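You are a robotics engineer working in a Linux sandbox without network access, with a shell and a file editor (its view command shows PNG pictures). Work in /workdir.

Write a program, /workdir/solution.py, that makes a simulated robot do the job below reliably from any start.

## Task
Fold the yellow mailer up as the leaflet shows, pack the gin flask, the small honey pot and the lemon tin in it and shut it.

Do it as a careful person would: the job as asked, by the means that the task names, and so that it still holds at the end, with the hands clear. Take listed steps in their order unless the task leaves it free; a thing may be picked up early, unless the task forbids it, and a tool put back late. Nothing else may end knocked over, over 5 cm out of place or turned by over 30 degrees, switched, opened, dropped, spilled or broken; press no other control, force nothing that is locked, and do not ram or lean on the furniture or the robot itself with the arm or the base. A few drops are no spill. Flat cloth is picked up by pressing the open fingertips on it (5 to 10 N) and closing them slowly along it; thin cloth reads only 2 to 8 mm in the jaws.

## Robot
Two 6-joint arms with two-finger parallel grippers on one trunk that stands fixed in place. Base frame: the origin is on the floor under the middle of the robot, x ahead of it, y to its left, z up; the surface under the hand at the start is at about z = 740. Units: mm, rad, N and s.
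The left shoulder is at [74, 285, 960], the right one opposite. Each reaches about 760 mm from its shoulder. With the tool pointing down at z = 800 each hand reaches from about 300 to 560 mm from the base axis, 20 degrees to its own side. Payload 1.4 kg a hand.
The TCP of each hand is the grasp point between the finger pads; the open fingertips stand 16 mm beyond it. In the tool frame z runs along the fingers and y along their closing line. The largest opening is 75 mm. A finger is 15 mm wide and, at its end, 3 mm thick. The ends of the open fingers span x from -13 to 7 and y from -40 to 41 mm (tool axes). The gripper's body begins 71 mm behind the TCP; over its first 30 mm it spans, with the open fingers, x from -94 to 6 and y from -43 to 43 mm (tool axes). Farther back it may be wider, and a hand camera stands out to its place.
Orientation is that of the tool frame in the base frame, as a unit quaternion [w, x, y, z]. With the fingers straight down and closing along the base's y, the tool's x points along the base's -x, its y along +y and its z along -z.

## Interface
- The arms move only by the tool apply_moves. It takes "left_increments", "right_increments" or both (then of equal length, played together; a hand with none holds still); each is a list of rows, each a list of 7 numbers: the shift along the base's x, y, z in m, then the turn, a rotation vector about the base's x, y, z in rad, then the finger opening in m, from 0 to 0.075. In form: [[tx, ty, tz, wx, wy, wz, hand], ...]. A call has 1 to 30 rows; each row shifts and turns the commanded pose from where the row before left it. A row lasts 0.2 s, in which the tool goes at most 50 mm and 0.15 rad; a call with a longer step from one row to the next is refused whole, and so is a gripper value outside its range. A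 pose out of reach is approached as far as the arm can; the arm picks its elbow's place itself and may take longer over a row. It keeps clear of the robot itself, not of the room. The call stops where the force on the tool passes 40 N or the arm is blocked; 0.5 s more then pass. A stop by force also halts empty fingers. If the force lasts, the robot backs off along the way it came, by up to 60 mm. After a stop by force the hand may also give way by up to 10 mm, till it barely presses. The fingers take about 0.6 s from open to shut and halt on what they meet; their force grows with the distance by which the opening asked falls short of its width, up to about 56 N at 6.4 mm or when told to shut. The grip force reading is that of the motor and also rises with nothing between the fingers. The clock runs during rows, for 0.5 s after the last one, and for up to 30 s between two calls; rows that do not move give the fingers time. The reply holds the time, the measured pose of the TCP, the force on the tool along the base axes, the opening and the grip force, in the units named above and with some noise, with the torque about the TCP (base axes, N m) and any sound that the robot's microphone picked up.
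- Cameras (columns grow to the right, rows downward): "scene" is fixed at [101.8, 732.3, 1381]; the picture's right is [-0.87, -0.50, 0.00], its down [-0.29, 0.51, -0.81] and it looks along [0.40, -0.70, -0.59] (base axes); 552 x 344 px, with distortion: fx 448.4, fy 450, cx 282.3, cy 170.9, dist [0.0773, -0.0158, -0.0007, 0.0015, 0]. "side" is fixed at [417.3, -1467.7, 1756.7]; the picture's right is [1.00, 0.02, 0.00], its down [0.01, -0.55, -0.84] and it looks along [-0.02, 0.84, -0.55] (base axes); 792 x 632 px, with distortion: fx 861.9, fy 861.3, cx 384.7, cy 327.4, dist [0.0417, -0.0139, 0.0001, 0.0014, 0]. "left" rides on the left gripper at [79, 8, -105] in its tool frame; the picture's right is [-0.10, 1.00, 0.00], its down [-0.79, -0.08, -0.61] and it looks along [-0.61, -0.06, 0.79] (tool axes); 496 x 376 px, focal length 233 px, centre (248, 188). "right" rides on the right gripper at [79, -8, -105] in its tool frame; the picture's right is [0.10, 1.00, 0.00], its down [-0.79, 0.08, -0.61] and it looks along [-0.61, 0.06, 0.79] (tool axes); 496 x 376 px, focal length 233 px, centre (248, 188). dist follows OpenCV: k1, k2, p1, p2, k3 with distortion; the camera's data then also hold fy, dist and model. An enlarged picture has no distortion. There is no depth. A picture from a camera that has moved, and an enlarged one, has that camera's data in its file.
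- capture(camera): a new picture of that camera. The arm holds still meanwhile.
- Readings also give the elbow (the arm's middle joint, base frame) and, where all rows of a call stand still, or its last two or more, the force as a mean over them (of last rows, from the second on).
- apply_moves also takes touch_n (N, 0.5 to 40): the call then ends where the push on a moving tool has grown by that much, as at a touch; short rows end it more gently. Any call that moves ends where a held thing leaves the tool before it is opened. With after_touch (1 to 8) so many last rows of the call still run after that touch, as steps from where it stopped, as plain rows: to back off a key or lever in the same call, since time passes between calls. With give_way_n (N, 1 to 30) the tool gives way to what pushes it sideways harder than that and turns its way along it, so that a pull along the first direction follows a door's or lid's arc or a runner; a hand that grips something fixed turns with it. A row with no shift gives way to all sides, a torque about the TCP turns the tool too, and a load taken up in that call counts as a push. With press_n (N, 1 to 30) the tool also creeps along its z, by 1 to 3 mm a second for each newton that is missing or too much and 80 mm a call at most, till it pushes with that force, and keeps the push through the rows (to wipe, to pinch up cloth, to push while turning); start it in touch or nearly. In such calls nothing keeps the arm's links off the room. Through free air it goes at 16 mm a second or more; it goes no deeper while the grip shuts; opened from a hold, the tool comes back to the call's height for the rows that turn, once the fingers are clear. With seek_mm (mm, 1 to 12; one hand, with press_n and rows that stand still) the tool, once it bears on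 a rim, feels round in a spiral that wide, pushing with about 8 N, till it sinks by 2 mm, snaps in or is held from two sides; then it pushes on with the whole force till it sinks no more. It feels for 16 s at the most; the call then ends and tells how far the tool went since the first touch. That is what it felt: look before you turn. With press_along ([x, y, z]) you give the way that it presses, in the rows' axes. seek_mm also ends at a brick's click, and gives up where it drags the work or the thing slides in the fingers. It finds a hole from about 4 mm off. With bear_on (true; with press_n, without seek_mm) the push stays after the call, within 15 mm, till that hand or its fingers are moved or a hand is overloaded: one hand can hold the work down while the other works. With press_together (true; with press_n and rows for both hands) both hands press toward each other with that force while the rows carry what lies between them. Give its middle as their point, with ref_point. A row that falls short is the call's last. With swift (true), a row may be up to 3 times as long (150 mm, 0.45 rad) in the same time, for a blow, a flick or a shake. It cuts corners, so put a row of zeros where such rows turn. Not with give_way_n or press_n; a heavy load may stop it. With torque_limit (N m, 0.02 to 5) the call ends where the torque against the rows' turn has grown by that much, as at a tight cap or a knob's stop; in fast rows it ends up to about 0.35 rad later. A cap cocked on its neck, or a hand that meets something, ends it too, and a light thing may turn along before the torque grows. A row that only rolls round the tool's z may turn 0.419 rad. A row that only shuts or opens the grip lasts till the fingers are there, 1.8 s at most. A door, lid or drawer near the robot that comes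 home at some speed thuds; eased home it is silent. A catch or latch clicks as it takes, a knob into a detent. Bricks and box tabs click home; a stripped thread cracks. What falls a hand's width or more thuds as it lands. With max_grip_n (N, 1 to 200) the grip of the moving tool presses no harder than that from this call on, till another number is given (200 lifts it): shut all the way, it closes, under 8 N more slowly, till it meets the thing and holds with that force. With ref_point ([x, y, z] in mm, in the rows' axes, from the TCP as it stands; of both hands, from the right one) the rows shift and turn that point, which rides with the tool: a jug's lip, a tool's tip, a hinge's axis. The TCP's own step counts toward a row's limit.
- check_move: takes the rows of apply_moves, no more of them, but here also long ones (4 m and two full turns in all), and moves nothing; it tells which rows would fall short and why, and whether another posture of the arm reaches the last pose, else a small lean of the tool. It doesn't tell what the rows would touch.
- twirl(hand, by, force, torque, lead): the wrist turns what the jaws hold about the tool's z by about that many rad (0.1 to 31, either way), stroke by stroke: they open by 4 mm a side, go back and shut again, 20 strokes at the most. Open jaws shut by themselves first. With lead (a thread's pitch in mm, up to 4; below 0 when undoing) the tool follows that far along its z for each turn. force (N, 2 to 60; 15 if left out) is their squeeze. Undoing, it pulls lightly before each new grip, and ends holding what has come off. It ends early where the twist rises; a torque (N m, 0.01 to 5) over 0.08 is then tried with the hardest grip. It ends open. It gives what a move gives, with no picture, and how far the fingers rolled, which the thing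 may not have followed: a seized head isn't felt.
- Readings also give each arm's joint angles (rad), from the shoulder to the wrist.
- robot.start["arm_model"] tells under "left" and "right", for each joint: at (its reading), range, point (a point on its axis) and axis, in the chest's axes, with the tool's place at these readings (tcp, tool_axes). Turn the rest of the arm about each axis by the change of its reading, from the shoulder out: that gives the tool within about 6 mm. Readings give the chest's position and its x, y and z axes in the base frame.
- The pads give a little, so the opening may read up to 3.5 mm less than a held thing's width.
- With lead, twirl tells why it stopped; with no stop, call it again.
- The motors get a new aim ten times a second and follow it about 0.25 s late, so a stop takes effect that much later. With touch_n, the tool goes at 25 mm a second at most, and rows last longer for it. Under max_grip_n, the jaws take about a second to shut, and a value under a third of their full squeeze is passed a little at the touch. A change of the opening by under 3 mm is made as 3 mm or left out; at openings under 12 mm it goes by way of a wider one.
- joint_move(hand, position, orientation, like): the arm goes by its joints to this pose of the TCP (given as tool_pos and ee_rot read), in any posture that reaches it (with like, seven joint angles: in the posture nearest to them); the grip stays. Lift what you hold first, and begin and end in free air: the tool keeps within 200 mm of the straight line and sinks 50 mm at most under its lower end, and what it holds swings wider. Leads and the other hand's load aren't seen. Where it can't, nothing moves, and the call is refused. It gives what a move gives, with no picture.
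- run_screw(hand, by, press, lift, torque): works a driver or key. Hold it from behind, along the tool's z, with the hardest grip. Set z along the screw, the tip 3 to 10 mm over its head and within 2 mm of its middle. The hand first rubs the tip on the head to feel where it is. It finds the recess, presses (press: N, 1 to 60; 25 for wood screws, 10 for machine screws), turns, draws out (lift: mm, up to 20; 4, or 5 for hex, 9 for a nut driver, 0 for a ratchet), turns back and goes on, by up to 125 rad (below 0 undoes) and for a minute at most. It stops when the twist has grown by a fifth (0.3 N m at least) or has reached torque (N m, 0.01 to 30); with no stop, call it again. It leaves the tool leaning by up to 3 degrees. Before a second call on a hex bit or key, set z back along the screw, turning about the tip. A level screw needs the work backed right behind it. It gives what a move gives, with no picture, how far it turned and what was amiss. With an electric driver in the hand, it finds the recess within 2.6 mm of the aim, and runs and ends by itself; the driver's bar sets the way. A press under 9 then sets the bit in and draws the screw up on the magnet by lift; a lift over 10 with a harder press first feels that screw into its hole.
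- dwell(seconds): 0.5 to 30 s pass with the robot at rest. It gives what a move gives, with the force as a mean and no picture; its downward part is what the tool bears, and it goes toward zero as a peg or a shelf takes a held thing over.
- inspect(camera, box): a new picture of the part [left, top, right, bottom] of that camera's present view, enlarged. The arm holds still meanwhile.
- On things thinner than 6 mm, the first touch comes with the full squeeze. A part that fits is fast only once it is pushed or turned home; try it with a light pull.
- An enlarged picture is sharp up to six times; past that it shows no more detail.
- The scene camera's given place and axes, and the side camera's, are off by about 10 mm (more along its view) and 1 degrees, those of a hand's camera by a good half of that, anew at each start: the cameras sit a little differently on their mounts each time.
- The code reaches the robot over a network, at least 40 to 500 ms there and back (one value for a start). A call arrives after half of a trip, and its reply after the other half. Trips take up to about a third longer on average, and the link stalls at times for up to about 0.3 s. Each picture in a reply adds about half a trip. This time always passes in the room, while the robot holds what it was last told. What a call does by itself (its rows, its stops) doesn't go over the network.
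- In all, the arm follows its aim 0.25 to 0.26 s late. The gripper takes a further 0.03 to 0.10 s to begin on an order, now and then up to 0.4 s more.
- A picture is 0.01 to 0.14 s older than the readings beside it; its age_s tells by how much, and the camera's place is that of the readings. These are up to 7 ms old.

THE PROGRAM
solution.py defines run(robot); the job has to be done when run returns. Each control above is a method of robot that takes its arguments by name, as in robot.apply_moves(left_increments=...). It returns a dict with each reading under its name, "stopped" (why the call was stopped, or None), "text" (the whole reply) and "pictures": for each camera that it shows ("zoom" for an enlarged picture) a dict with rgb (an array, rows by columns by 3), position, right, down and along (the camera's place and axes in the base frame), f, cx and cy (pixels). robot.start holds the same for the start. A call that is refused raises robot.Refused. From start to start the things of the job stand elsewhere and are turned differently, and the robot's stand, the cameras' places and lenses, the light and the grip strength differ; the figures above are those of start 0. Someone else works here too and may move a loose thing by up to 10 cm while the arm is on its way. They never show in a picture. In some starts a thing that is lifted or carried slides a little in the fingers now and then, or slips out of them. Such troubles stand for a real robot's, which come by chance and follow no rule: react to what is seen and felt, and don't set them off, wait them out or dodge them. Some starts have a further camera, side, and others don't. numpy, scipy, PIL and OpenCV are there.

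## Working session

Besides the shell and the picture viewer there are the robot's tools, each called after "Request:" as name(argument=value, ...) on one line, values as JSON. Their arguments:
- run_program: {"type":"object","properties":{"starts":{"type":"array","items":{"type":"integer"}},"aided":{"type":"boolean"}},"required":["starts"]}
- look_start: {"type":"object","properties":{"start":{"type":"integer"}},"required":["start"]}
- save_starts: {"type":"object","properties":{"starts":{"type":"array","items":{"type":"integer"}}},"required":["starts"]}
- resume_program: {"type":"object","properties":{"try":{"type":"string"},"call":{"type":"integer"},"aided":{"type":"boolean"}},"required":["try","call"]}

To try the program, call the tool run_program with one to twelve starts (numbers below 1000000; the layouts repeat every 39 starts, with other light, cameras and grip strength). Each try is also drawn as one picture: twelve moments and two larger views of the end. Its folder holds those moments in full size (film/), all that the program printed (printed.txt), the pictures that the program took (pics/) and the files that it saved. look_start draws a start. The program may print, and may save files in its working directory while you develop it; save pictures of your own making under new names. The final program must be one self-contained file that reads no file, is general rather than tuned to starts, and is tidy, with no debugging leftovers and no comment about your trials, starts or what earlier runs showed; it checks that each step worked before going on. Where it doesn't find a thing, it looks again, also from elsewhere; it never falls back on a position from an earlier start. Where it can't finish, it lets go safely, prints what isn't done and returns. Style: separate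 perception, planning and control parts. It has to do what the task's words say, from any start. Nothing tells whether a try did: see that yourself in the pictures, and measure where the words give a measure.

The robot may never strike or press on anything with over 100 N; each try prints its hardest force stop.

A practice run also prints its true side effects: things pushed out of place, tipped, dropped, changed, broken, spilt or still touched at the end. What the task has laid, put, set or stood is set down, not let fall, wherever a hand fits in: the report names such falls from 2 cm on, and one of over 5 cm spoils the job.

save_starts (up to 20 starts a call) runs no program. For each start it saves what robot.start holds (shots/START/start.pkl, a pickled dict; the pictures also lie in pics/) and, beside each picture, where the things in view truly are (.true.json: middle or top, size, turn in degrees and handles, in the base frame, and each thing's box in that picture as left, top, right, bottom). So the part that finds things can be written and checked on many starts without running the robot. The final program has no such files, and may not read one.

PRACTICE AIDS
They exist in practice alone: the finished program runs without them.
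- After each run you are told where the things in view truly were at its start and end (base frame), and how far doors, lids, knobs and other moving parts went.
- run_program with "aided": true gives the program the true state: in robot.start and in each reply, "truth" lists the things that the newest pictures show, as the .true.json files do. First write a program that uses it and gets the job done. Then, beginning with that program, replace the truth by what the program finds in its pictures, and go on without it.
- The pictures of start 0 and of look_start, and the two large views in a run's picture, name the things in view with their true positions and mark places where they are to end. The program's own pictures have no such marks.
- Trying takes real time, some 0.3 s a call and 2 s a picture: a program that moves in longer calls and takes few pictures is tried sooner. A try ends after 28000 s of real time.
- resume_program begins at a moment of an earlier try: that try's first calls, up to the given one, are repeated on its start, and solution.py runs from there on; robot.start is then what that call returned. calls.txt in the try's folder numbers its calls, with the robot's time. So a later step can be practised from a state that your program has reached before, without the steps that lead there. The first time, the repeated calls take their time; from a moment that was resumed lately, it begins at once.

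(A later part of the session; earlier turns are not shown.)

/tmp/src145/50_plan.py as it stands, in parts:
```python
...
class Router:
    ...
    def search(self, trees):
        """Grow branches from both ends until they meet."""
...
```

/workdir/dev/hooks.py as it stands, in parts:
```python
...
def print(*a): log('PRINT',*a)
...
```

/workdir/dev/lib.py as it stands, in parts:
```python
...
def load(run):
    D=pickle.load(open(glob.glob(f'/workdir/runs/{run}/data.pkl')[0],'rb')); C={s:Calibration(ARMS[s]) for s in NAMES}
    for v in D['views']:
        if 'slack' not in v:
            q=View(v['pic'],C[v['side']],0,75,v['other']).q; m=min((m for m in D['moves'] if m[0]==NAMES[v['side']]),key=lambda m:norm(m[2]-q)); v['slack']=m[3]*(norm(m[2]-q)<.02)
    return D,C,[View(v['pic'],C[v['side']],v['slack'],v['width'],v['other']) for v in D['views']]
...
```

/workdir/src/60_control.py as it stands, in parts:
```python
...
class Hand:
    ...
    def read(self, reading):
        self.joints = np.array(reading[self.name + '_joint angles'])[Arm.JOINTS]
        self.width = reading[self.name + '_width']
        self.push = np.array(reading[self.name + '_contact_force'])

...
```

```bash
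cd /workdir && cat > dev/lk.py <<'E'
import pickle,glob,re,sys
for d in sorted(sum((glob.glob(f'/workdir/runs/{r}_start*') for r in sys.argv[1:]),[])):
    V=pickle.load(open(d+'/data.pkl','rb'))['views']; L=open(d+'/log.txt').read().split('\n'); out=[]
    cur=None
    for l in L:
        if ' DO ' in l:
            cur=None
            if 'lock_' in l: cur=dict(k=l.split(' DO lock_')[1][0]+re.search(r's=(-?1)',l)[1].replace('-1','L').replace('1','R'),n=0,a='',r='',c=''); out.append(cur)
        elif cur is not None:
            m=re.search(r' v(\d+) look (roll_side|stand_wall)',l)
            if m and (m[2]=='roll_side' or cur['k'][0]=='f'):
                a=V[int(m[1])]['T'][3]
                if m[2]=='roll_side' or a['back']>70: cur['a']+=f" {m[2][0]}{a['front']:.1f}/{a['back']:.1f}"
            if ' squeeze_ ' in l and re.search(r' w1[1-5]\.\d',l.split('lag')[1]) and cur.get('last')!=l.split()[1]: cur['n']+=1; cur['last']=l.split()[1]
            if 'click' in l and 'heard' in l: cur['c']='+'
            if 'PRINT' in l: cur['r']=l.split(': ')[1][:22]
    print(d[-12:].replace('_start',':'),' | '.join(f"{c['k']}{c['a']} n{c['n']}{c['c']} {c['r']}" for c in out)[:230])
E
python3 dev/lk.py 145 146
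```

```text
145:159 fL s88.3/87.2 r88.6/86.9 n1+  | sR r89.2/86.8 n1+ 
145:160 fR s88.6/85.5 r89.0/85.2 n1+  | sL r88.4/86.5 n1+ 
145:162 fL n0 the left hand has no r | fL s88.5/87.9 r88.6/87.8 n1+  | sR r88.9/87.9 n1+ 
145:171 fL s88.0/87.6 r88.2/87.3 n0+  | sR r88.1/87.2 n1+ 
145:181 fR s89.2/87.9 r89.5/87.7 n1+  | sL r89.9/87.9 n2+ 
145:189 fL s88.1/88.9 r88.3/88.7 n1+  | sR r86.8/88.5 n0+ 
145:191 fL s88.7/92.6 s88.8/90.2 r89.1/90.1 n1+  | sR r89.6/89.6 n1+ 
145:193 fR s89.1/85.3 r89.3/85.0 n1+  | sL r89.7/86.5 n1+ 
146:156 fR s88.4/85.0 r88.5/84.9 n1+  | sL r87.4/86.4 n1+ 
146:157 fR s88.5/88.1 r88.6/88.0 n1+  | sL r86.7/87.6 n1+ 
146:158 fR s88.4/86.1 r88.7/85.7 n1+  | sL r88.8/86.4 n1+ 
146:161 fR s88.9/85.7 r89.1/85.5 n1+  | sL r89.4/86.4 n1+ 
146:163 fR n0 a move would meet the  | fR n0 a move would meet the  | fL s88.4/87.6 r88.7/87.3 n1+  | sR r86.5/87.2 n0+ 
146:164 fR s88.2/87.2 r88.4/87.0 n1+  | sL r88.9/87.0 n1+ 
146:165 fR s88.4/85.8 r88.7/85.5 n2+  | sL r89.4/86.4 n1+ 
146:166 fR s88.9/84.4 r89.0/84.2 n1+  | sL r89.5/86.3 n1+ 
146:167 fR s89.5/83.4 r89.7/83.3 n3 a move would meet the  | fR r88.7/85.8 n0 the inner wall did not | fR r88.7/85.1 n0 the inner wall did not | fR s88.9/85.0 r88.9/85.0 n0 the inner wall did not
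146:168 fR s88.3/87.7 r88.5/87.5 n4 the tabs did not click | fR s82.0/82.0 n0 the mailer is not as e | fR s82.0/82.0 n0 the mailer is not as e | fR s82.0/82.0 n0 the mailer is not as e | fR s82.0/82.0 n0 the mailer is not as e | fR s82.0/
146:190 fL s48.3/89.3 s48.6/89.5 s48.7/89.6 n0 the walls did not stan | fR s88.3/83.5 r88.7/83.1 n4 the tabs did not click | fR s81.9/81.9 n0 the mailer is not as e | fR s81.8/81.8 n0 the mailer is not as e | fR s81.8/81.8 n0 the mailer i
146:192 fR s88.2/88.3 r88.4/88.0 n1+  | sL r88.6/88.1 n1+ 
```

```bash
cd /workdir && grep -n "STOCK\|PRINT\|DO \| at \[" runs/146_start168/log.txt | tail -22 | cut -c1-250; grep -n "STOCK\|PRINT\|DO \| at \[" runs/146_start190/log.txt | sed -n '12,50p' | cut -c1-230; cat src/30_mailer.py | sed -n 1,110p
```

```text
118:   at ['lock_first_side:2267', 'roll_side:2232', 'require:1671'] front=89 back=88 feR=90 beR=90 oR=90 tR=71 iR=108 feL=90 beL=82 tL=17 iL=3
119: 327 v64 STOCK q0.96 [393.  -1. -88.] err[ 0.3 -1.7 -0. ] iR=57/108 tL=22/17 | front=82 back=82 feR=90 beR=90 oR=90 tR=71 iR=108 feL=90 beL=83 tL=17 iL=3 
120:327 DO lock_first_side s=1 s=[(45, 43), (52, 90)] g=[55 25] 0.1s
123:PRINT Setback while trying to lock the first side: the mailer is not as expected.
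124:   at ['lock_first_side:2264', 'stand_walls:2174', 'approach:1815', 'look:1804'] front=82 back=82 feR=90 beR=90 oR=90 tR=71 iR=108 feL=90 beL=89 tL=17 iL=3
125: 345 v68 STOCK q0.97 [393.   3. -88.] err[ 1.7 -2.3  0.1] tR=62/71 iR=55/108 tL=22/17 | front=82 back=82 feR=90 beR=90 oR=90 tR=71 iR=108 feL=90 beL=89 tL=17 iL=3 
126:345 DO lock_first_side s=1 s=[(45, 43), (52, 90)] g=[55 25] 0.2s
129:PRINT Setback while trying to lock the first side: the mailer is not as expected.
130:   at ['lock_first_side:2264', 'stand_walls:2174', 'approach:1815', 'look:1804'] front=82 back=82 feR=90 beR=90 oR=90 tR=71 iR=108 feL=90 beL=89 tL=17 iL=3
131: 363 v72 STOCK q0.97 [394.   7. -89.] err[ 0.7 -1.4  0.1] tR=61/71 iR=55/108 feL=95/90 tL=23/17 | front=82 back=82 feR=90 beR=90 oR=90 tR=71 iR=108 feL=90 beL=89 tL=17 iL=3 
132:363 DO lock_first_side s=1 s=[(45, 43), (52, 90)] g=[55 25] 0.2s
135:PRINT Setback while trying to lock the first side: the mailer is not as expected.
136:   at ['lock_first_side:2264', 'stand_walls:2174', 'approach:1815', 'look:1804'] front=82 back=82 feR=90 beR=90 oR=90 tR=71 iR=108 feL=90 beL=89 tL=17 iL=3
137: 383 v76 STOCK q0.96 [395.  12. -90.] err[ 0.3 -1.5 -0.1] feR=95/90 tR=61/71 iR=55/108 feL=98/90 tL=23/17 | front=82 back=82 feR=90 beR=90 oR=90 tR=71 iR=108 feL=90 beL=88 tL=17 iL=3 
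138:383 DO lock_first_side s=1 s=[(45, 43), (52, 90)] g=[55 25] 0.1s
141:PRINT Setback while trying to lock the first side: the mailer is not as expected.
142:   at ['lock_first_side:2264', 'stand_walls:2174', 'approach:1815', 'look:1804'] front=82 back=82 feR=90 beR=90 oR=90 tR=71 iR=108 feL=90 beL=89 tL=17 iL=3
143: 403 v80 STOCK q0.98 [395.  15. -91.] err[ 0.6 -2.   0.1] tR=60/71 iR=55/108 | front=82 back=82 feR=90 beR=90 oR=90 tR=71 iR=108 feL=90 beL=89 tL=17 iL=3 
144:403 DO lock_first_side s=1 s=[(45, 43), (52, 90)] g=[55 25] 0.1s
147:PRINT Setback while trying to lock the first side: the mailer is not as expected.
148:   at ['lock_first_side:2264', 'stand_walls:2174', 'approach:1815', 'look:1804'] front=82 back=82 feR=90 beR=90 oR=90 tR=71 iR=108 feL=90 beL=89 tL=17 iL=3
149: 423 v84 STOCK q0.98 [396.  18. -92.] err[ 0.6 -1.2 -0. ] tR=61/71 iR=54/108 | front=82 back=82 feR=90 beR=90 oR=90 tR=71 iR=108 feL=90 beL=89 tL=17 iL=3 
23: 137 v39 STOCK q0.99 [ 346.  -38. -101.] err[-0.9 -0.5  0.1]  | feR=96 beR=96 feL=96 beL=96 
24:137 DO crease_flap s=1 p=0 0.0s
27: 155 v43 STOCK q0.97 [ 346.  -38. -101.] err[-0.9 -0.6  0.1]  | feR=96 beR=96 tR=20 feL=96 beL=96 
28:155 DO crease_flap s=-1 p=0 0.0s
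31: 173 v47 STOCK q0.97 [ 346.  -38. -101.] err[-0.8 -0.5  0.1] tL=20/15 | feR=96 beR=96 tR=20 feL=96 beL=96 tL=15 iL=5 
32:173 DO slide_by_ear s=1 e=1 f=1 w=-1 p=10 p=[ 410. -100.  -90.] 0.3s
35: 188 v51 STOCK q0.98 [410. -95. -90.] err[-1.3 -0.6 -0.1]  | feR=90 beR=96 tR=20 feL=96 beL=96 tL=15 iL=5 
36:188 DO crease_front_wall s=-1 s=[(-20, 46), (-14, 94)] 0.1s
40: 213 v56 STOCK q0.98 [408. -95. -91.] err[-2.  -0.3  0.2] tL=21/15 | front=46 feR=89 beR=96 tR=20 feL=89 beL=96 tL=15 iL=5 
41:213 DO lock_first_side s=-1 s=[(44, 26), (48, 60), (52, 90)] g=[55 25] 0.3s
77:PRINT Setback while trying to lock the first side: the walls did not stand upright.
78:   at ['lock_first_side:2264', 'stand_walls:2189'] front=49 back=60 feR=89 beR=90 tR=20 feL=89 beL=90 tL=15 iL=5
79: 293 v69 STOCK q0.96 [ 412.  -85. -100.] err[-2.3 -1.1  0.1] tL=21/15 | front=48 back=47 feR=89 beR=90 tR=20 feL=89 beL=90 tL=15 iL=5 
80:293 DO slide_by_ear s=1 e=1 f=1 w=-1 p=10 p=[410.   0. -90.] 0.3s
83: 310 v73 STOCK q0.95 [409.  -1. -90.] err[-1.2 -1.1  0.3] tL=21/15 | front=47 back=46 feR=90 beR=90 tR=20 feL=89 beL=90 tL=15 iL=5 
84:310 DO lock_first_side s=1 s=[(45, 43), (52, 90)] g=[55 25] 0.2s
156:PRINT Setback while trying to lock the first side: the tabs did not click.
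157:   at ['lock_first_side:2267', 'roll_side:2232', 'require:1671'] front=89 back=83 feR=90 beR=90 oR=90 tR=73 iR=106 feL=87 beL=80 tL=15 iL=5
158: 408 v80 STOCK q0.95 [400.   1. -85.] err[-1.3 -1.6  0.1] tR=67/73 iR=58/106 tL=22/15 | front=82 back=82 feR=90 beR=90 oR=90 tR=73 iR=106 feL=95 beL=80 tL=15 iL=5 
159:408 DO lock_first_side s=1 s=[(45, 43), (52, 90)] g=[55 25] 0.1s
162:PRINT Setback while trying to lock the first side: the mailer is not as expected.
163:   at ['lock_first_side:2264', 'stand_walls:2174', 'approach:1815', 'look:1804'] front=82 back=82 feR=90 beR=90 oR=90 tR=73 iR=106 feL=95 beL=90 tL=15 iL=5
164: 426 v84 STOCK q0.97 [399.   7. -87.] err[-1.5 -1.5 -0.3] feR=78/90 tR=61/73 iR=57/106 tL=22/15 | front=82 back=82 feR=90 beR=90 oR=90 tR=73 iR=106 feL=95 beL=89 tL=15 iL=5 
165:426 DO lock_first_side s=1 s=[(45, 43), (52, 90)] g=[55 25] 0.1s
168:PRINT Setback while trying to lock the first side: the mailer is not as expected.
169:   at ['lock_first_side:2264', 'stand_walls:2174', 'approach:1815', 'look:1804'] front=82 back=82 feR=90 beR=90 oR=90 tR=73 iR=106 feL=95 beL=90 tL=15 iL=5
170: 444 v88 STOCK q0.96 [397.  11. -88.] err[-1.  -2.2  0.1] feR=78/90 beR=79/90 tR=62/73 iR=57/106 | front=82 back=82 feR=90 beR=90 oR=90 tR=73 iR=106 feL=95 beL=90 tL=15 iL=5 
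171:444 DO lock_first_side s=1 s=[(45, 43), (52, 90)] g=[55 25] 0.1s
174:PRINT Setback while trying to lock the first side: the mailer is not as expected.
175:   at ['lock_first_side:2264', 'stand_walls:2174', 'approach:1815', 'look:1804'] front=82 back=82 feR=90 beR=90 oR=90 tR=73 iR=106 feL=95 beL=89 tL=15 iL=5
176: 463 v92 STOCK q0.98 [397.  17. -90.] err[-1.5 -2.3 -0.1] feR=78/90 beR=78/90 tR=61/73 iR=57/106 | front=82 back=82 feR=90 beR=90 oR=90 tR=73 iR=106 feL=95 beL=89 tL=15 iL=5 

# ======================================================================================
# Models: the mailer and the things that go in it
# ======================================================================================

CARD = 3.0
SPRUNG = 46  # where a wall that was folded square comes to rest by itself
ENDS = {RIGHT: 'R', LEFT: 'L'}
LOCKED = {'outer': 90, 'top': 81, 'inner': 99, 'front ear': 90, 'back ear': 90}


def mailer_panels():
    """Each panel of the flat blank: parent, point and axis of its crease, and outline.

    The mailer's frame lies in the middle of its base, x toward the right wall, y toward the lid.
    """
    def whole(half):
        return half + [(-x, y) for x, y in half[::-1]]

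    ear = [(90, 57.4), (136, 57.4), (139, 60.8), (139, 93), (114.5, 108), (90, 109.3)]
    wing = [(82, 114), (92, 117), (102.5, 125.3), (129.6, 158.3), (129.6, 192.7), (82, 209.6)]
    tuck = [(76.6, 216.7), (76.6, 249), (75, 256.5), (70.7, 263), (64.2, 267.3), (56.6, 268.8)]
    panels = {
        'base': (None, (0, 0), (1, 0), whole([(93.3, -54), (93.3, 54)])),
        'front': ('base', (0, -54), (-1, 0), whole([(90, -54), (90, -111.2), (10.5, -111.2), (7.4, -103.8), (1, -100.7)])),
        'back': ('base', (0, 54), (1, 0), whole([(90, 54), (90, 112)])),
        'lid': ('back', (0, 112), (1, 0), whole([(82, 112), (82, 216.7)])),
        'tuck': ('lid', (0, 216.7), (1, 0), whole(tuck))}
    for side, end in ENDS.items():
        for name, parent, crease, outline in (
                ('front ear', 'front', 90, [(x, -y) for x, y in ear]),
                ('back ear', 'back', 90, ear),
                ('outer', 'base', 93.3, [(93.3, -55.2), (151.3, -55.2), (151.3, 55.2), (93.3, 55.2)]),
                ('top', 'outer' + end, 151.3, [(151.3, -51.2), (158.2, -51), (158.2, 51), (151.3, 51.2)]),
                ('inner', 'top' + end, 158.2, [(158.2, -51), (213, -48.3), (213, 48.3), (158.2, 51)]),
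                ('wing', 'lid', 82, wing)):
            panels[name + end] = (parent, (side * crease, 0), (0, -side), [(side * x, y) for x, y in outline])
    return {name: (parent, vec(*point, 0), vec(*axis, 0), np.array([(x, y, 0.) for x, y in outline]))
            for name, (parent, point, axis, outline) in panels.items()}


PANELS = mailer_panels()
CREASES = list(PANELS)[1:]
EARS = [name for name in CREASES if 'ear' in name]


def panel_grid(outline):
    """Points spread evenly over a panel."""
    cells = itertools.product(*(np.arange(a + 6, b, 22) for a, b in zip(outline.min(0)[:2], outline.max(0)[:2])))
    return np.array([(*cell, 0) for cell in cells if cv2.pointPolygonTest(outline[:, :2].astype('f4'), cell, False) > 0])


GRIDS = {name: panel_grid(panel[3]) for name, panel in PANELS.items()}


def lineage(name):
    """The panel and all that it hangs on, down to the base."""
    return [] if name == 'base' else [name] + lineage(PANELS[name][0])


def folded(name, angles):
    """Axes and origin, in the mailer's frame, of a panel's flat coordinates at these crease angles."""
    parent, point, axis, _ = PANELS[name]
    if parent is None:
        return np.eye(3), np.zeros(3)
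    turn, origin = folded(parent, angles)
    fold = about(axis, angles.get(name, 0))
    return turn @ fold, origin + turn @ (point - fold @ point)


@dataclass
class Mailer:
    """Where the mailer lies, how far each crease is folded, and at which ends the side wall has clicked home."""
    x: float
    y: float
    yaw: float
    angles: dict = field(default_factory=lambda: dict.fromkeys(CREASES, 0.))
    locked: tuple = ()

    @property
    def centre(self):
        return vec(self.x, self.y, TABLE + CARD / 2)

    @property
    def turn(self):
        return about(Z, self.yaw)

    @property
    def pose(self):
        return vec(self.x, self.y, self.yaw)

    def at(self, x, y, yaw):
        return replace(self, x=x, y=y, yaw=yaw, angles=dict(self.angles))

    def bent(self, angles):
        return replace(self, angles={**self.angles, **angles})

    def held(self):
        """The creases that no longer change, and their angles: those that the locked sides hold, and folded wings."""
        held = {name + ENDS[end]: angle for end in self.locked for name, angle in LOCKED.items()}
        if len(self.locked) == 2:
            held.update({'wing' + mark: 92 for mark in ENDS.values() if self.angles['wing' + mark] > 72}, front=89.5, back=89.5)
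        return held

    def local(self, points):
        return (points - self.centre) @ self.turn

    def frames(self):
        """Axes and origin of every panel's flat coordinates in the base frame."""
        frames = {'base': (self.turn, self.centre)}
```

```bash
cd /workdir && for s in 146_start156 146_start164 146_start165 145_start160 146_start192; do echo $s; awk '/look roll_side/{c++} c==1' runs/$s/log.txt | grep -v STOP | awk '/heard/{print; exit} {print}' | cut -c5-130 | sed 's/ l -[0-9].*w[0-9.]* / /' | tail -n +5 | uniq -w 32; done; echo 190;  awk '/look roll_side/{c++} c==1' runs/146_start190/log.txt | grep -v STOP | head -32 | cut -c5-130| uniq -w 32
```

```text
146_start156
286 roll_sid r 78,-0,40 lag -0,0,-2 w38.9  iR=24
287 roll_sid r 77,1,33 lag -1,-1,-3 w36.3  iR=41
288 roll_sid r 81,2,26 lag -1,-2,-2 w31.5  iR=58
289 squeeze_ r 84,3,26 lag -0,-3,-7 w25.1  iR=66
heard: click, click
146_start164
262 roll_sid r 78,-1,38 lag -0,1,-0 w39.0  iR=23
263 roll_sid r 77,0,32 lag -0,-0,-1 w36.1  iR=38
264 roll_sid r 81,2,27 lag -2,-2,-3 w28.6  iR=56
266 squeeze_ r 84,3,26 lag 0,-2,-6 w25.5  iR=60
heard: click, click
146_start165
264 roll_sid r 76,-0,40 lag 1,0,-2 w38.9  beR=95 oR=90 iR=24
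265 roll_sid r 74,1,34 lag 2,-1,-3 w38.0  iR=39
266 roll_sid r 79,2,28 lag 0,-2,-4 w29.0  beR=93 iR=58
267 squeeze_ r 82,3,27 lag 2,-3,-8 w25.1  iR=64
268 squeeze_ r 83,6,29 lag 7,-6,-9 w15.2  feR=93 tR=73 iR=97
269 squeeze_ r 86,7,29 lag 4,-7,-9 w8.9 box -1,1,1 feR=90 beR=90 tR=68 iR=112
270 squeeze_ r 86,7,29 lag 4,-7,-9 w8.9 
271 squeeze_ r 86,5,27 lag 4,-5,-7 w8.9 
272 squeeze_ r 86,3,25 lag 4,-3,-5 w8.9 
273 squeeze_ r 85,2,24 lag 5,-2,-4 w8.9 
274 squeeze_ r 86,1,23 lag 4,-1,-3 w8.9 
275 squeeze_ r 86,6,28 lag 4,-6,-8 w8.9 
276 squeeze_ r 84,5,28 lag 6,-5,-8 w25.7 box -1,-1,-0 oR=89 iR=95
277 squeeze_ r 82,5,26 lag 2,-5,-6 w25.7  tR=72 iR=90
279 squeeze_ r 87,5,25 lag 3,-5,-5 w12.5  feR=91 oR=90 tR=69 iR=108
280 squeeze_ r 88,6,26 lag 2,-6,-5 w9.2  feR=90 iR=112
281 squeeze_ r 88,5,25 lag 2,-5,-5 w9.6 
282 squeeze_ r 87,3,23 lag 3,-3,-3 w9.6 
283 squeeze_ r 87,3,22 lag 3,-2,-2 w9.6 
284 squeeze_ r 88,1,20 lag 2,-1,-0 w9.6  tR=72 iR=108
heard: click, click
145_start160
264 roll_sid r 78,0,39 lag -0,-0,-1 w40.0  iR=23
265 roll_sid r 78,2,32 lag -1,-2,-1 w37.1  iR=39
266 roll_sid r 81,2,26 lag -2,-2,-2 w30.4  iR=57
267 squeeze_ r 84,3,25 lag -1,-3,-6 w25.2  iR=64
269 squeeze_ r 89,6,26 lag 0,-6,-6 w14.8 box 0,-0,-1 tR=69 iR=105
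270 squeeze_ r 90,8,27 lag -1,-8,-6 w9.3  tR=67 iR=113
271 squeeze_ r 90,8,27 lag -1,-8,-6 w9.9 
272 squeeze_ r 91,6,24 lag -1,-6,-4 w10.1  tR=69 iR=111
273 squeeze_ r 91,5,23 lag -1,-5,-3 w10.1 
heard: click, click
146_start192
297 roll_sid r 79,-1,37 lag -1,1,1 w39.1  iR=22
298 roll_sid r 77,-0,31 lag -1,0,-0 w36.4  iR=37
299 roll_sid r 81,1,26 lag -2,-1,-2 w31.6  iR=53
300 squeeze_ r 84,3,25 lag -1,-3,-6 w25.7  iR=61
302 squeeze_ r 90,5,26 lag -0,-5,-5 w13.3 box -1,1,-1 tR=69 iR=108
303 squeeze_ r 90,6,26 lag -1,-5,-6 w9.4  iR=110
304 squeeze_ r 91,5,25 lag -1,-5,-5 w9.9  tR=71
305 squeeze_ r 91,4,24 lag -1,-3,-3 w10.0 
heard: click, click
190
7 v78 look roll_side r q0.79/129 d[-0.2 -0.2  0.2] tip[0.5 0.1 0.2] err[-2.5  1.3  0.5] tR=52/44 tL=21/15
349 roll_sid r 80,0,51 lag 1,-0,-1 w58.6  oR=90 tR=74 iR=10
350 roll_sid r 80,0,49 lag -1,-0,-0 w44.8  tR=80 iR=12
351 roll_sid r 82,1,45 lag -2,-1,0 w38.9  tR=86 iR=21
352 roll_sid r 79,1,39 lag -1,-1,-1 w39.0  iR=36
353 roll_sid r 77,2,33 lag -0,-2,-2 w37.3  iR=50
354 roll_sid r 82,3,27 lag -2,-3,-3 w28.5  beR=91 tR=84 iR=70
355 squeeze_ r 85,4,26 lag -2,-4,-6 w25.1  iR=77
358 squeeze_ r 90,5,26 lag -0,-5,-6 w14.3 l -92,33,19 lag -0,1,0 w2.1  tR=69 iR=106
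359 squeeze_ r 91,6,26 lag -1,-6,-6 w9.5  iR=112
360 squeeze_ r 91,6,27 lag -1,-6,-6 w10.0 box 0,-1,0
361 squeeze_ r 90,5,25 lag -1,-5,-4 w10.1 
362 squeeze_ r 91,4,22 lag -1,-4,-2 w10.4  tR=74 iR=106
363 squeeze_ r 92,2,16 lag -2,-2,4 w10.6 
364 squeeze_ r 92,-3,5 lag -2,3,15 w10.3  tR=77 iR=104
365 squeeze_ r 90,1,10 lag -1,-1,10 w8.9 
366 squeeze_ r 93,-4,9 lag -4,4,11 w25.9  beR=90 tR=75
367 squeeze_ r 86,-3,14 lag -2,3,6 w26.0 
368 squeeze_ r 91,-3,15 lag -2,3,5 w14.0 
369 squeeze_ r 90,-3,17 lag -0,3,3 w8.9  iR=107
370 squeeze_ r 90,-3,17 lag -0,3,3 w9.3 
371 squeeze_ r 89,-5,15 lag 1,5,5 w9.3 
372 squeeze_ r 89,-7,13 lag 1,7,8 w9.5 
373 squeeze_ r 90,-8,11 lag -1,8,9 w9.3 
374 squeeze_ r 92,-10,9 lag -2,11,11 w9.3  iR=105
375 squeeze_ r 89,-4,15 lag 1,4,6 w8.8 
376 squeeze_ r 93,-3,15 lag -3,3,5 w25.9 
377 squeeze_ r 85,-1,19 lag -1,1,1 w25.9 
378 squeeze_ r 92,-2,18 lag -2,2,3 w13.8 
379 squeeze_ r 90,-1,19 lag 0,1,1 w9.0  iR=107
```

```bash
cd /workdir && awk '/DO lock_first/{c++} c>=1' runs/146_start167/log.txt | grep -v "STOP\|crease_s" | cut -c1-170 | sed 's/ l -[0-9].*w[0-9.]* / /' | uniq -w 32 | awk '!/squeeze_/ || NR<24' | head -70; grep -B6 -A2 "PRINT" runs/146_start163/log.txt | cut -c1-200
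```

```text
248 DO lock_first_side s=1 s=[(45, 43), (52, 90)] g=[55 25] 0.2s
  251 v65 look pinch_ear r q0.98/133 d[-0.3  1.9  0.2] tip[-0.2 -0.   0.4] err[-1.   1.6  0.1] 
  256 v66 look relay r q0.90/72 d[ 2.8 -4.2  0.3] tip[0. 0. 0.] err[-0.1 -2.7  0.5] 
  259 v67 look pinch_ear l q0.92/100 d[-0.5  2.3 -1. ] tip[ 0.3 -0.3  0.2] err[-0.7 -0.4 -0.6] 
  268 v68 look stand_wall r q0.93/116 d[ 0.9 -1.5  0.9] tip[-0.6  0.4 -0. ] err[ 0.2 -1.9  0.3] 
  . 270 stand_wa r 56,-85,28 lag -1,1,2 w31.0  front=45 back=43 feR=90 beR=90 tR=17 iR=3 feL=90 beL=90 tL=16 iL=2
  . 271 stand_wa r 55,-83,30 lag 0,-1,0 w2.4 box -1,2,-0
  . 272 stand_wa r 54,-55,43 lag 1,0,-1 w2.4  front=89
  . 274 stand_wa box -1,-0,1 back=84 beL=81
  . 275 stand_wa r 54,-55,41 lag 1,0,1 w40.5 
  . 276 stand_wa r 71,-55,77 lag 1,-1,1 w40.5 
  277 v69 look stand_wall r q0.93/99 d[-1.5 -2.2  0.4] tip[0. 0. 0.] err[-0.4 -1.   0.5] 
  294 v71 look roll_side r q0.83/137 d[-0.1 -0.   0.1] tip[ 0.1  0.  -0.3] err[-1.   2.2  1.2] tR=54/44
  . 297 roll_sid r 78,-2,50 lag 3,2,1 w58.5  oR=90 tR=74 iR=12
  . 298 roll_sid r 80,-1,47 lag 0,1,2 w44.7  tR=81 iR=14
  . 299 roll_sid r 81,-0,43 lag -1,0,2 w38.5  tR=87 iR=23
  . 300 roll_sid r 79,1,40 lag -1,-0,-2 w38.7  iR=34
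  . 301 roll_sid r 77,2,33 lag -0,-2,-3 w37.8  iR=48
  . 302 roll_sid r 80,2,26 lag -1,-2,-2 w31.5  iR=66
  . 303 squeeze_ r 85,3,25 lag -1,-3,-5 w26.2  tR=85 iR=76
  . 305 squeeze_ r 90,4,24 lag -0,-4,-4 w13.2  feR=92 tR=68 iR=107
  . 306 squeeze_ r 91,5,24 lag -1,-5,-4 w9.0 box -0,-3,-1 feR=90 tR=67 iR=113
  . 307 squeeze_ r 91,5,24 lag -1,-5,-3 w9.7 
PRINT Setback while trying to lock the first side: a move would meet the robot with its right hand.
 342 v73 STOCK q0.96 [389. -50. -87.] err[-0.7 -1.  -0.2] tR=69/75 iR=59/104 | front=82 back=82 feR=90 beR=90 oR=90 tR=75 iR=104 feL=93 beL=83 tL=16 
342 DO slide_by_ear s=1 e=1 f=1 w=-1 p=10 p=[410.   0. -90.] 0.2s
  345 v74 look pinch_ear r q0.88/219 d[1.3 0.5 0.3] tip[-0.3 -0.1  0. ] err[ 0.5 -0.5  0.1] front=58/82 back=45/82 tR=68/75 iR=59/104
PRINT Setback while trying to lock the first side: the fingers missed an ear.
   at ['slide_by_ear:2114', 'pinch_ear:2092', 'pinch:1830', 'require:1671'] front=82 back=82 feR=90 beR=90 oR=90 tR=76 iR=105 feL=93 beL=83 tL=16
 359 v76 STOCK q0.97 [389. -51. -87.] err[-0.5 -0.8 -0.2] feR=78/89 tR=61/74 iR=57/105 | front=82 back=82 feR=89 beR=89 oR=90 tR=74 iR=105 feL=93 beL=83 tL=16 
359 DO slide_by_ear s=1 e=1 f=1 w=-1 p=10 p=[410.   0. -90.] 0.2s
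  362 v77 look pinch_ear r q0.88/216 d[0.6 0.6 0.2] tip[-0.1 -0.1  0.2] err[ 0.1 -0.2 -0. ] front=57/82 back=44/82 feR=84/89 tR=61/74 iR=57/105
PRINT Setback while trying to lock the first side: the fingers missed an ear.
   at ['slide_by_ear:2114', 'pinch_ear:2092', 'pinch:1830', 'require:1671'] front=82 back=82 feR=90 beR=90 oR=90 tR=74 iR=106 feL=93 beL=83 tL=16
 375 v79 STOCK q0.96 [386. -51. -88.] err[-0.6 -1.3 -0.2] tR=53/42 | front=51 back=42 feR=82 beR=76 oR=52 tR=42 iR=58 feL=93 beL=83 tL=16 
375 DO slide_by_ear s=-1 e=-1 f=1 w=-1 p=10 p=[410.   0. -90.] 0.2s
  378 v80 look pinch_ear l q0.94/175 d[-0.   0.4 -0.1] tip[ 0.  -0.  -0.1] err[-0.6 -0.8 -0.2] 
  385 v81 look drag l q0.74/122 d[ 5.2 -0.6 -1.1] tip[0. 0. 0.] err[-0.7  1.4 -0.3] 
 391 v83 STOCK q0.96 [407.  -6. -91.] err[ 0.  -0.7 -0.5] tR=55/42 iR=63/58 | front=50 back=42 feR=82 beR=76 oR=52 tR=42 iR=58 feL=89 beL=83 tL=16 
391 DO lock_first_side s=1 s=[(45, 43), (52, 90)] g=[55 25] 0.1s
  394 v84 look pinch_ear l q0.93/92 d[ 0.2  0.8 -0.3] tip[-0.1 -0.2  0.1] err[ 0.3  0.1 -0.7] iR=63/58
  401 v85 look stand_wall r q0.84/156 d[ 0.1 -3.   0.3] tip[-0.2  0.5  0.3] err[ 2.3 -2.8  0.1] iR=63/58
  . 404 stand_wa r 56,-81,32 lag -1,1,1 w30.4 box -2,3,-0 front=50 back=41 feR=82 beR=77 oR=51 tR=42 iR=58 feL=89 beL=90
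  . 405 stand_wa r 56,-80,33 lag -1,-0,0 w2.4 
  . 406 stand_wa r 54,-54,44 lag 1,-1,-2 w2.4  front=88 feR=84 oR=49
  . 408 stand_wa  beL=81
  . 409 stand_wa r 54,-58,44 lag 1,3,-2 w40.5 box -4,6,2 oR=45 tR=45 iR=60
  . 410 stand_wa r 70,-55,78 lag 2,-0,0 w40.5 
  411 v86 look stand_wall r q0.89/154 d[-2.1  3.6  1.9] tip[0. 0. 0.] err[ 2.3 -2.1  0.2] tR=52/44
  414 v87 look roll_side r q0.73/120 d[-0.3 -0.4  0.1] tip[0.6 0.8 0.4] err[ 1.  -1.6  0.6] iR=54/60
  . 417 roll_sid r 79,7,41 lag 9,-7,-17 w59.0 box -1,2,-0 back=86 feR=88 beR=113 oR=70 tR=42 iR=75
  . 418 roll_sid r 74,22,58 lag 6,-22,-34 w35.2 box -5,8,3 feR=89 beR=132 oR=87 tR=3 iR=108 feL=86 beL=79
PRINT Setback while trying to lock the first side: the inner wall did not roll over.
   at ['lock_first_side:2267', 'roll_side:2231', 'require:1671'] front=89 back=86 feR=89 beR=132 oR=87 tR=3 iR=108 feL=86 beL=79 tL=16
 430 v89 STOCK q0.94 [412.  -0. -88.] err[ 0.5 -1.1 -0.2] beR=89/96 tR=18/5 iR=54/68 | front=49 back=42 feR=90 beR=96 oR=52 tR=5 iR=68 feL=92 beL=80 tL=16 
430 DO lock_first_side s=1 s=[(45, 43), (52, 90)] g=[55 25] 0.1s
  433 v90 look pinch_ear l q0.93/94 d[-0.5  1.3 -0.3] tip[ 0.3 -0.2  0.2] err[-0.   0.2 -0.5] iR=54/68
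  439 v91 look stand_wall r q0.87/164 d[-3.1 -3.  -0.2] tip[1.  0.1 0.1] err[ 1.8 -1.9 -0.3] iR=54/68
  . 442 stand_wa r 54,-82,31 lag 1,2,2 w30.4 box -2,2,-0 front=49 back=42 beR=95 oR=51 tR=5 iR=68 feL=92 beL=90
  . 443 stand_wa r 52,-80,33 lag 3,-1,-0 w2.4 
  . 444 stand_wa r 52,-54,44 lag 3,-1,-2 w2.4  front=88
  . 446 stand_wa  beL=81
  . 447 stand_wa r 53,-55,43 lag 2,-0,-1 w40.5 
  . 448 stand_wa r 71,-54,78 lag 1,-2,0 w40.5 
  449 v92 look stand_wall r q0.84/142 d[-1.1 -1.3  1.3] tip[0. 0. 0.] err[ 0.7 -2.2  0.6] tR=18/5 iR=54/68
  452 v93 look roll_side r q0.91/164 d[-0.4  0.1 -0.1] tip[ 0.7 -0.3 -0.4] err[-0.6 -1.   0.6] 
  . 454 roll_sid r 85,4,25 lag 8,-4,-7 w58.5 box 1,-0,-1 back=85 beR=97 tR=21 iR=99
  . 455 roll_sid r 71,8,41 lag 8,-8,-17 w51.0 box -1,1,-1 front=90 feR=95 beR=151 oR=75 tR=-5 iR=118 feL=99 beL=86 oL=8
PRINT Setback while trying to lock the first side: the inner wall did not roll over.
   at ['lock_first_side:2267', 'roll_side:2231', 'require:1671'] front=90 back=85 feR=95 beR=151 oR=75 tR=-5 iR=118 feL=99 beL=86 oL=8 tL=16
  222 v57 look relay r q0.62/64 d[-1.5  1.4 -1.8] tip[0. 0. 0.] err[ 0.4  4.2 -1.8] back=54/43 tR=19/13
  224 v58 look pinch_ear l q0.95/93 d[ 0.9 -1.6  1.2] tip[-0.4  0.3  0.2] err[ 1.2  2.6 -0.5] tR=19/13
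  232 v59 look stand_wall r q0.90/156 d[-1.3 -0.4 -0.1] tip[ 1.4 -0.1 -0.1] err[-1.1  2.2 -0.3] 
  . 236 stand_wa r 54,-84,29 lag 1,-0,1 w31.0 box 1,-2,0 front=45 back=42 feR=90 beR=90 tR=13 iR=4 feL=90 beL=90 tL=15 iL=2
  . 237 stand_wa r 54,-82,30 lag 1,-1,-0 w2.4 
  . 238 stand_wa r 54,-55,42 lag 1,0,0 w2.4  front=88
PRINT Setback while trying to lock the first side: a move would meet the counter with its left hand.
   at ['lock_first_side:2264', 'stand_walls:2179', 'swing_wall:2134', 'move:1807'] front=88 back=42 feR=90 beR=90 tR=13 iR=4 feL=90 beL=90 tL=15
 248 v61 STOCK q0.76 [417. -26. 271.] err[ 1.3 -1.8 -0. ] tR=29/13 tL=29/15 | front=46 back=17 feR=90 beR=90 tR=13 iR=4 feL=90 beL=89 tL=15 
--
  256 v63 look relay r q0.66/62 d[ 0.4  1.6 -2.6] tip[0. 0. 0.] err[-1.2  4.4 -2.1] back=54/44 tR=24/13
  258 v64 look pinch_ear l q0.97/95 d[ 1.8 -2.1  1.9] tip[-0.8  0.4  0.1] err[ 0.5  2.1 -0.2] tR=24/13
  266 v65 look stand_wall r q0.91/138 d[-2.9 -0.  -0.4] tip[ 2.2 -0.4  0.4] err[-2.3  2.1 -1.1] 
  . 269 stand_wa r 54,-82,30 lag 1,-1,-0 w31.0  front=46
  . 270 stand_wa r 53,-81,30 lag 2,-2,0 w2.4 
  . 271 stand_wa r 55,-56,41 lag 0,1,1 w2.4 box 3,-3,1 front=88
PRINT Setback while trying to lock the first side: a move would meet the counter with its left hand.
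   at ['lock_first_side:2264', 'stand_walls:2179', 'swing_wall:2134', 'move:1807'] front=88 back=43 feR=90 beR=90 tR=13 iR=4 feL=90 beL=89 tL=15
 281 v67 STOCK q0.77 [422. -33. 274.] err[-0.1 -1.8 -0. ] tR=30/13 tL=31/15 | front=48 back=17 feR=90 beR=90 tR=13 iR=4 feL=90 beL=88 tL=15 
--
  . 726 lower_li r -6,-33,68 lag 2,4,-1 w36.5 
  . 727 tuck_in r -2,-41,67 lag -2,-3,3 w56.6  lid=78 tuck=100
  . 728 tuck_in r -2,-43,60 lag -2,-5,3 w59.8  lid=87 tuck=92
  . 729 tuck_in r -1,-43,55 lag -3,-5,2 w59.5  lid=91 tuck=88
  . 730 tuck_in r -2,-50,106 lag -2,1,3 w59.5 
 734 v140 STOCK q0.99 [407.  -3. 270.] err[ 3.4  0.7 -0. ]  | lid=91 tuck=88 wR=92 wL=92 flask[-14.  23.  12.]y-0 pot[-35. -26.  18.] tin[ 46. -22.  10.]
PRINT The mailer is folded, packed and shut.
END calls 734 cpu 34 clock None
```

```bash
cd /workdir && cat > /tmp/t2.py <<'E'
import pickle,glob,sys
for d in sorted(glob.glob('/workdir/runs/14[56]_start*')):
    V=pickle.load(open(d+'/data.pkl','rb'))['views']; out=[]
    for i,v in enumerate(V[:-2]):
        if v['who'].startswith('stand_walls') and v['T'] and v['T'][3]['back']>70 and v['T'][3]['front']>85:
            p=V[i-1]; q=V[i-2]
            out.append(f"{'RL'[v['side']<0]} pinch {q['T'][3]['back']:.1f} bel {q['M'][3]['back']:.1f} -> {p['M'][3]['back']:.1f} true {p['T'][3]['back']:.1f} swing-from {v['M'][3]['back']:.0f}| true {v['T'][3]['back']:.1f} seen {V[i+1]['M'][3]['back']:.1f} {V[i+2]['M'][3]['back']:.1f} {V[i+3]['M'][3]['back']:.1f}")
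    print(d[-3:],out[0] if out else '')
E
python3 /tmp/t2.py; cat src/74_flat.py | sed -n 1,96p | grep -n -A14 "def pinch_ear"
```

```text
159 L pinch 59.9 bel 59.1 -> 59.1 true 59.7 swing-from 88| true 87.2 seen 85.3 87.2 86.9
160 R pinch 42.6 bel 42.1 -> 42.2 true 42.5 swing-from 88| true 85.5 seen 84.0 85.5 84.6
162 L pinch 59.9 bel 58.1 -> 59.2 true 59.7 swing-from 88| true 87.9 seen 88.3 88.0 87.4
171 L pinch 60.0 bel 58.5 -> 59.6 true 59.9 swing-from 88| true 87.6 seen 86.3 87.4 86.6
181 R pinch 59.6 bel 57.2 -> 54.4 true 59.2 swing-from 88| true 87.9 seen 89.6 86.5 86.7
189 L pinch 59.3 bel 58.2 -> 58.4 true 59.1 swing-from 88| true 88.9 seen 89.0 88.3 87.8
191 L pinch 60.7 bel 51.8 -> 53.0 true 60.6 swing-from 88| true 92.6 seen 53.0 88.0 88.5
193 R pinch 42.4 bel 41.5 -> 41.8 true 42.3 swing-from 88| true 85.3 seen 86.8 86.5 85.1
156 R pinch 42.8 bel 41.6 -> 42.3 true 42.3 swing-from 88| true 85.0 seen 85.8 85.4 84.8
157 R pinch 42.4 bel 41.0 -> 42.1 true 42.3 swing-from 88| true 88.1 seen 89.4 88.6 88.4
158 R pinch 42.4 bel 41.2 -> 41.6 true 42.2 swing-from 88| true 86.1 seen 86.0 87.2 86.1
161 R pinch 42.9 bel 41.7 -> 42.4 true 42.7 swing-from 88| true 85.7 seen 86.3 86.0 85.1
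163 L pinch 60.5 bel 58.6 -> 59.0 true 60.3 swing-from 88| true 87.6 seen 86.9 86.8 85.7
164 R pinch 42.3 bel 40.8 -> 41.9 true 42.2 swing-from 88| true 87.2 seen 87.7 87.9 86.9
165 R pinch 42.3 bel 40.8 -> 42.0 true 42.2 swing-from 88| true 85.8 seen 85.5 86.5 86.1
166 R pinch 42.1 bel 41.3 -> 42.2 true 42.1 swing-from 88| true 84.4 seen 85.6 85.2 84.4
167 R pinch 42.9 bel 41.7 -> 42.2 true 42.7 swing-from 88| true 83.4 seen 86.4 84.8 83.8
168 R pinch 42.7 bel 41.8 -> 42.4 true 42.7 swing-from 88| true 87.7 seen 88.3 89.0 87.6
190 R pinch 46.2 bel 46.8 -> 46.2 true 46.0 swing-from 88| true 83.5 seen 86.3 84.3 82.9
192 R pinch 42.7 bel 40.7 -> 42.1 true 42.6 swing-from 88| true 88.3 seen 86.6 88.5 87.3
63:def pinch_ear(stance, wall, pitch, **where):
64-    name = WALLS[wall]
65-
66-    def aim():
67-        return on_ear(wall, stance.angle(name), stance.angle(name + ' ear'), pitch, **where)
68-
69-    stance.approach(lambda: aim().back(42))
70-    stance.move(aim(), step=12)
71-    stance.pinch(0.8, 5.5, 'an ear')
72-    stance.expect({name + ' ear': 90})
73-
74-
75-def drag(stance, poses):
76-    """Slide the mailer, which the hand holds, through these poses."""
77-    rig, target = stance.rig, poses[-1]
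```

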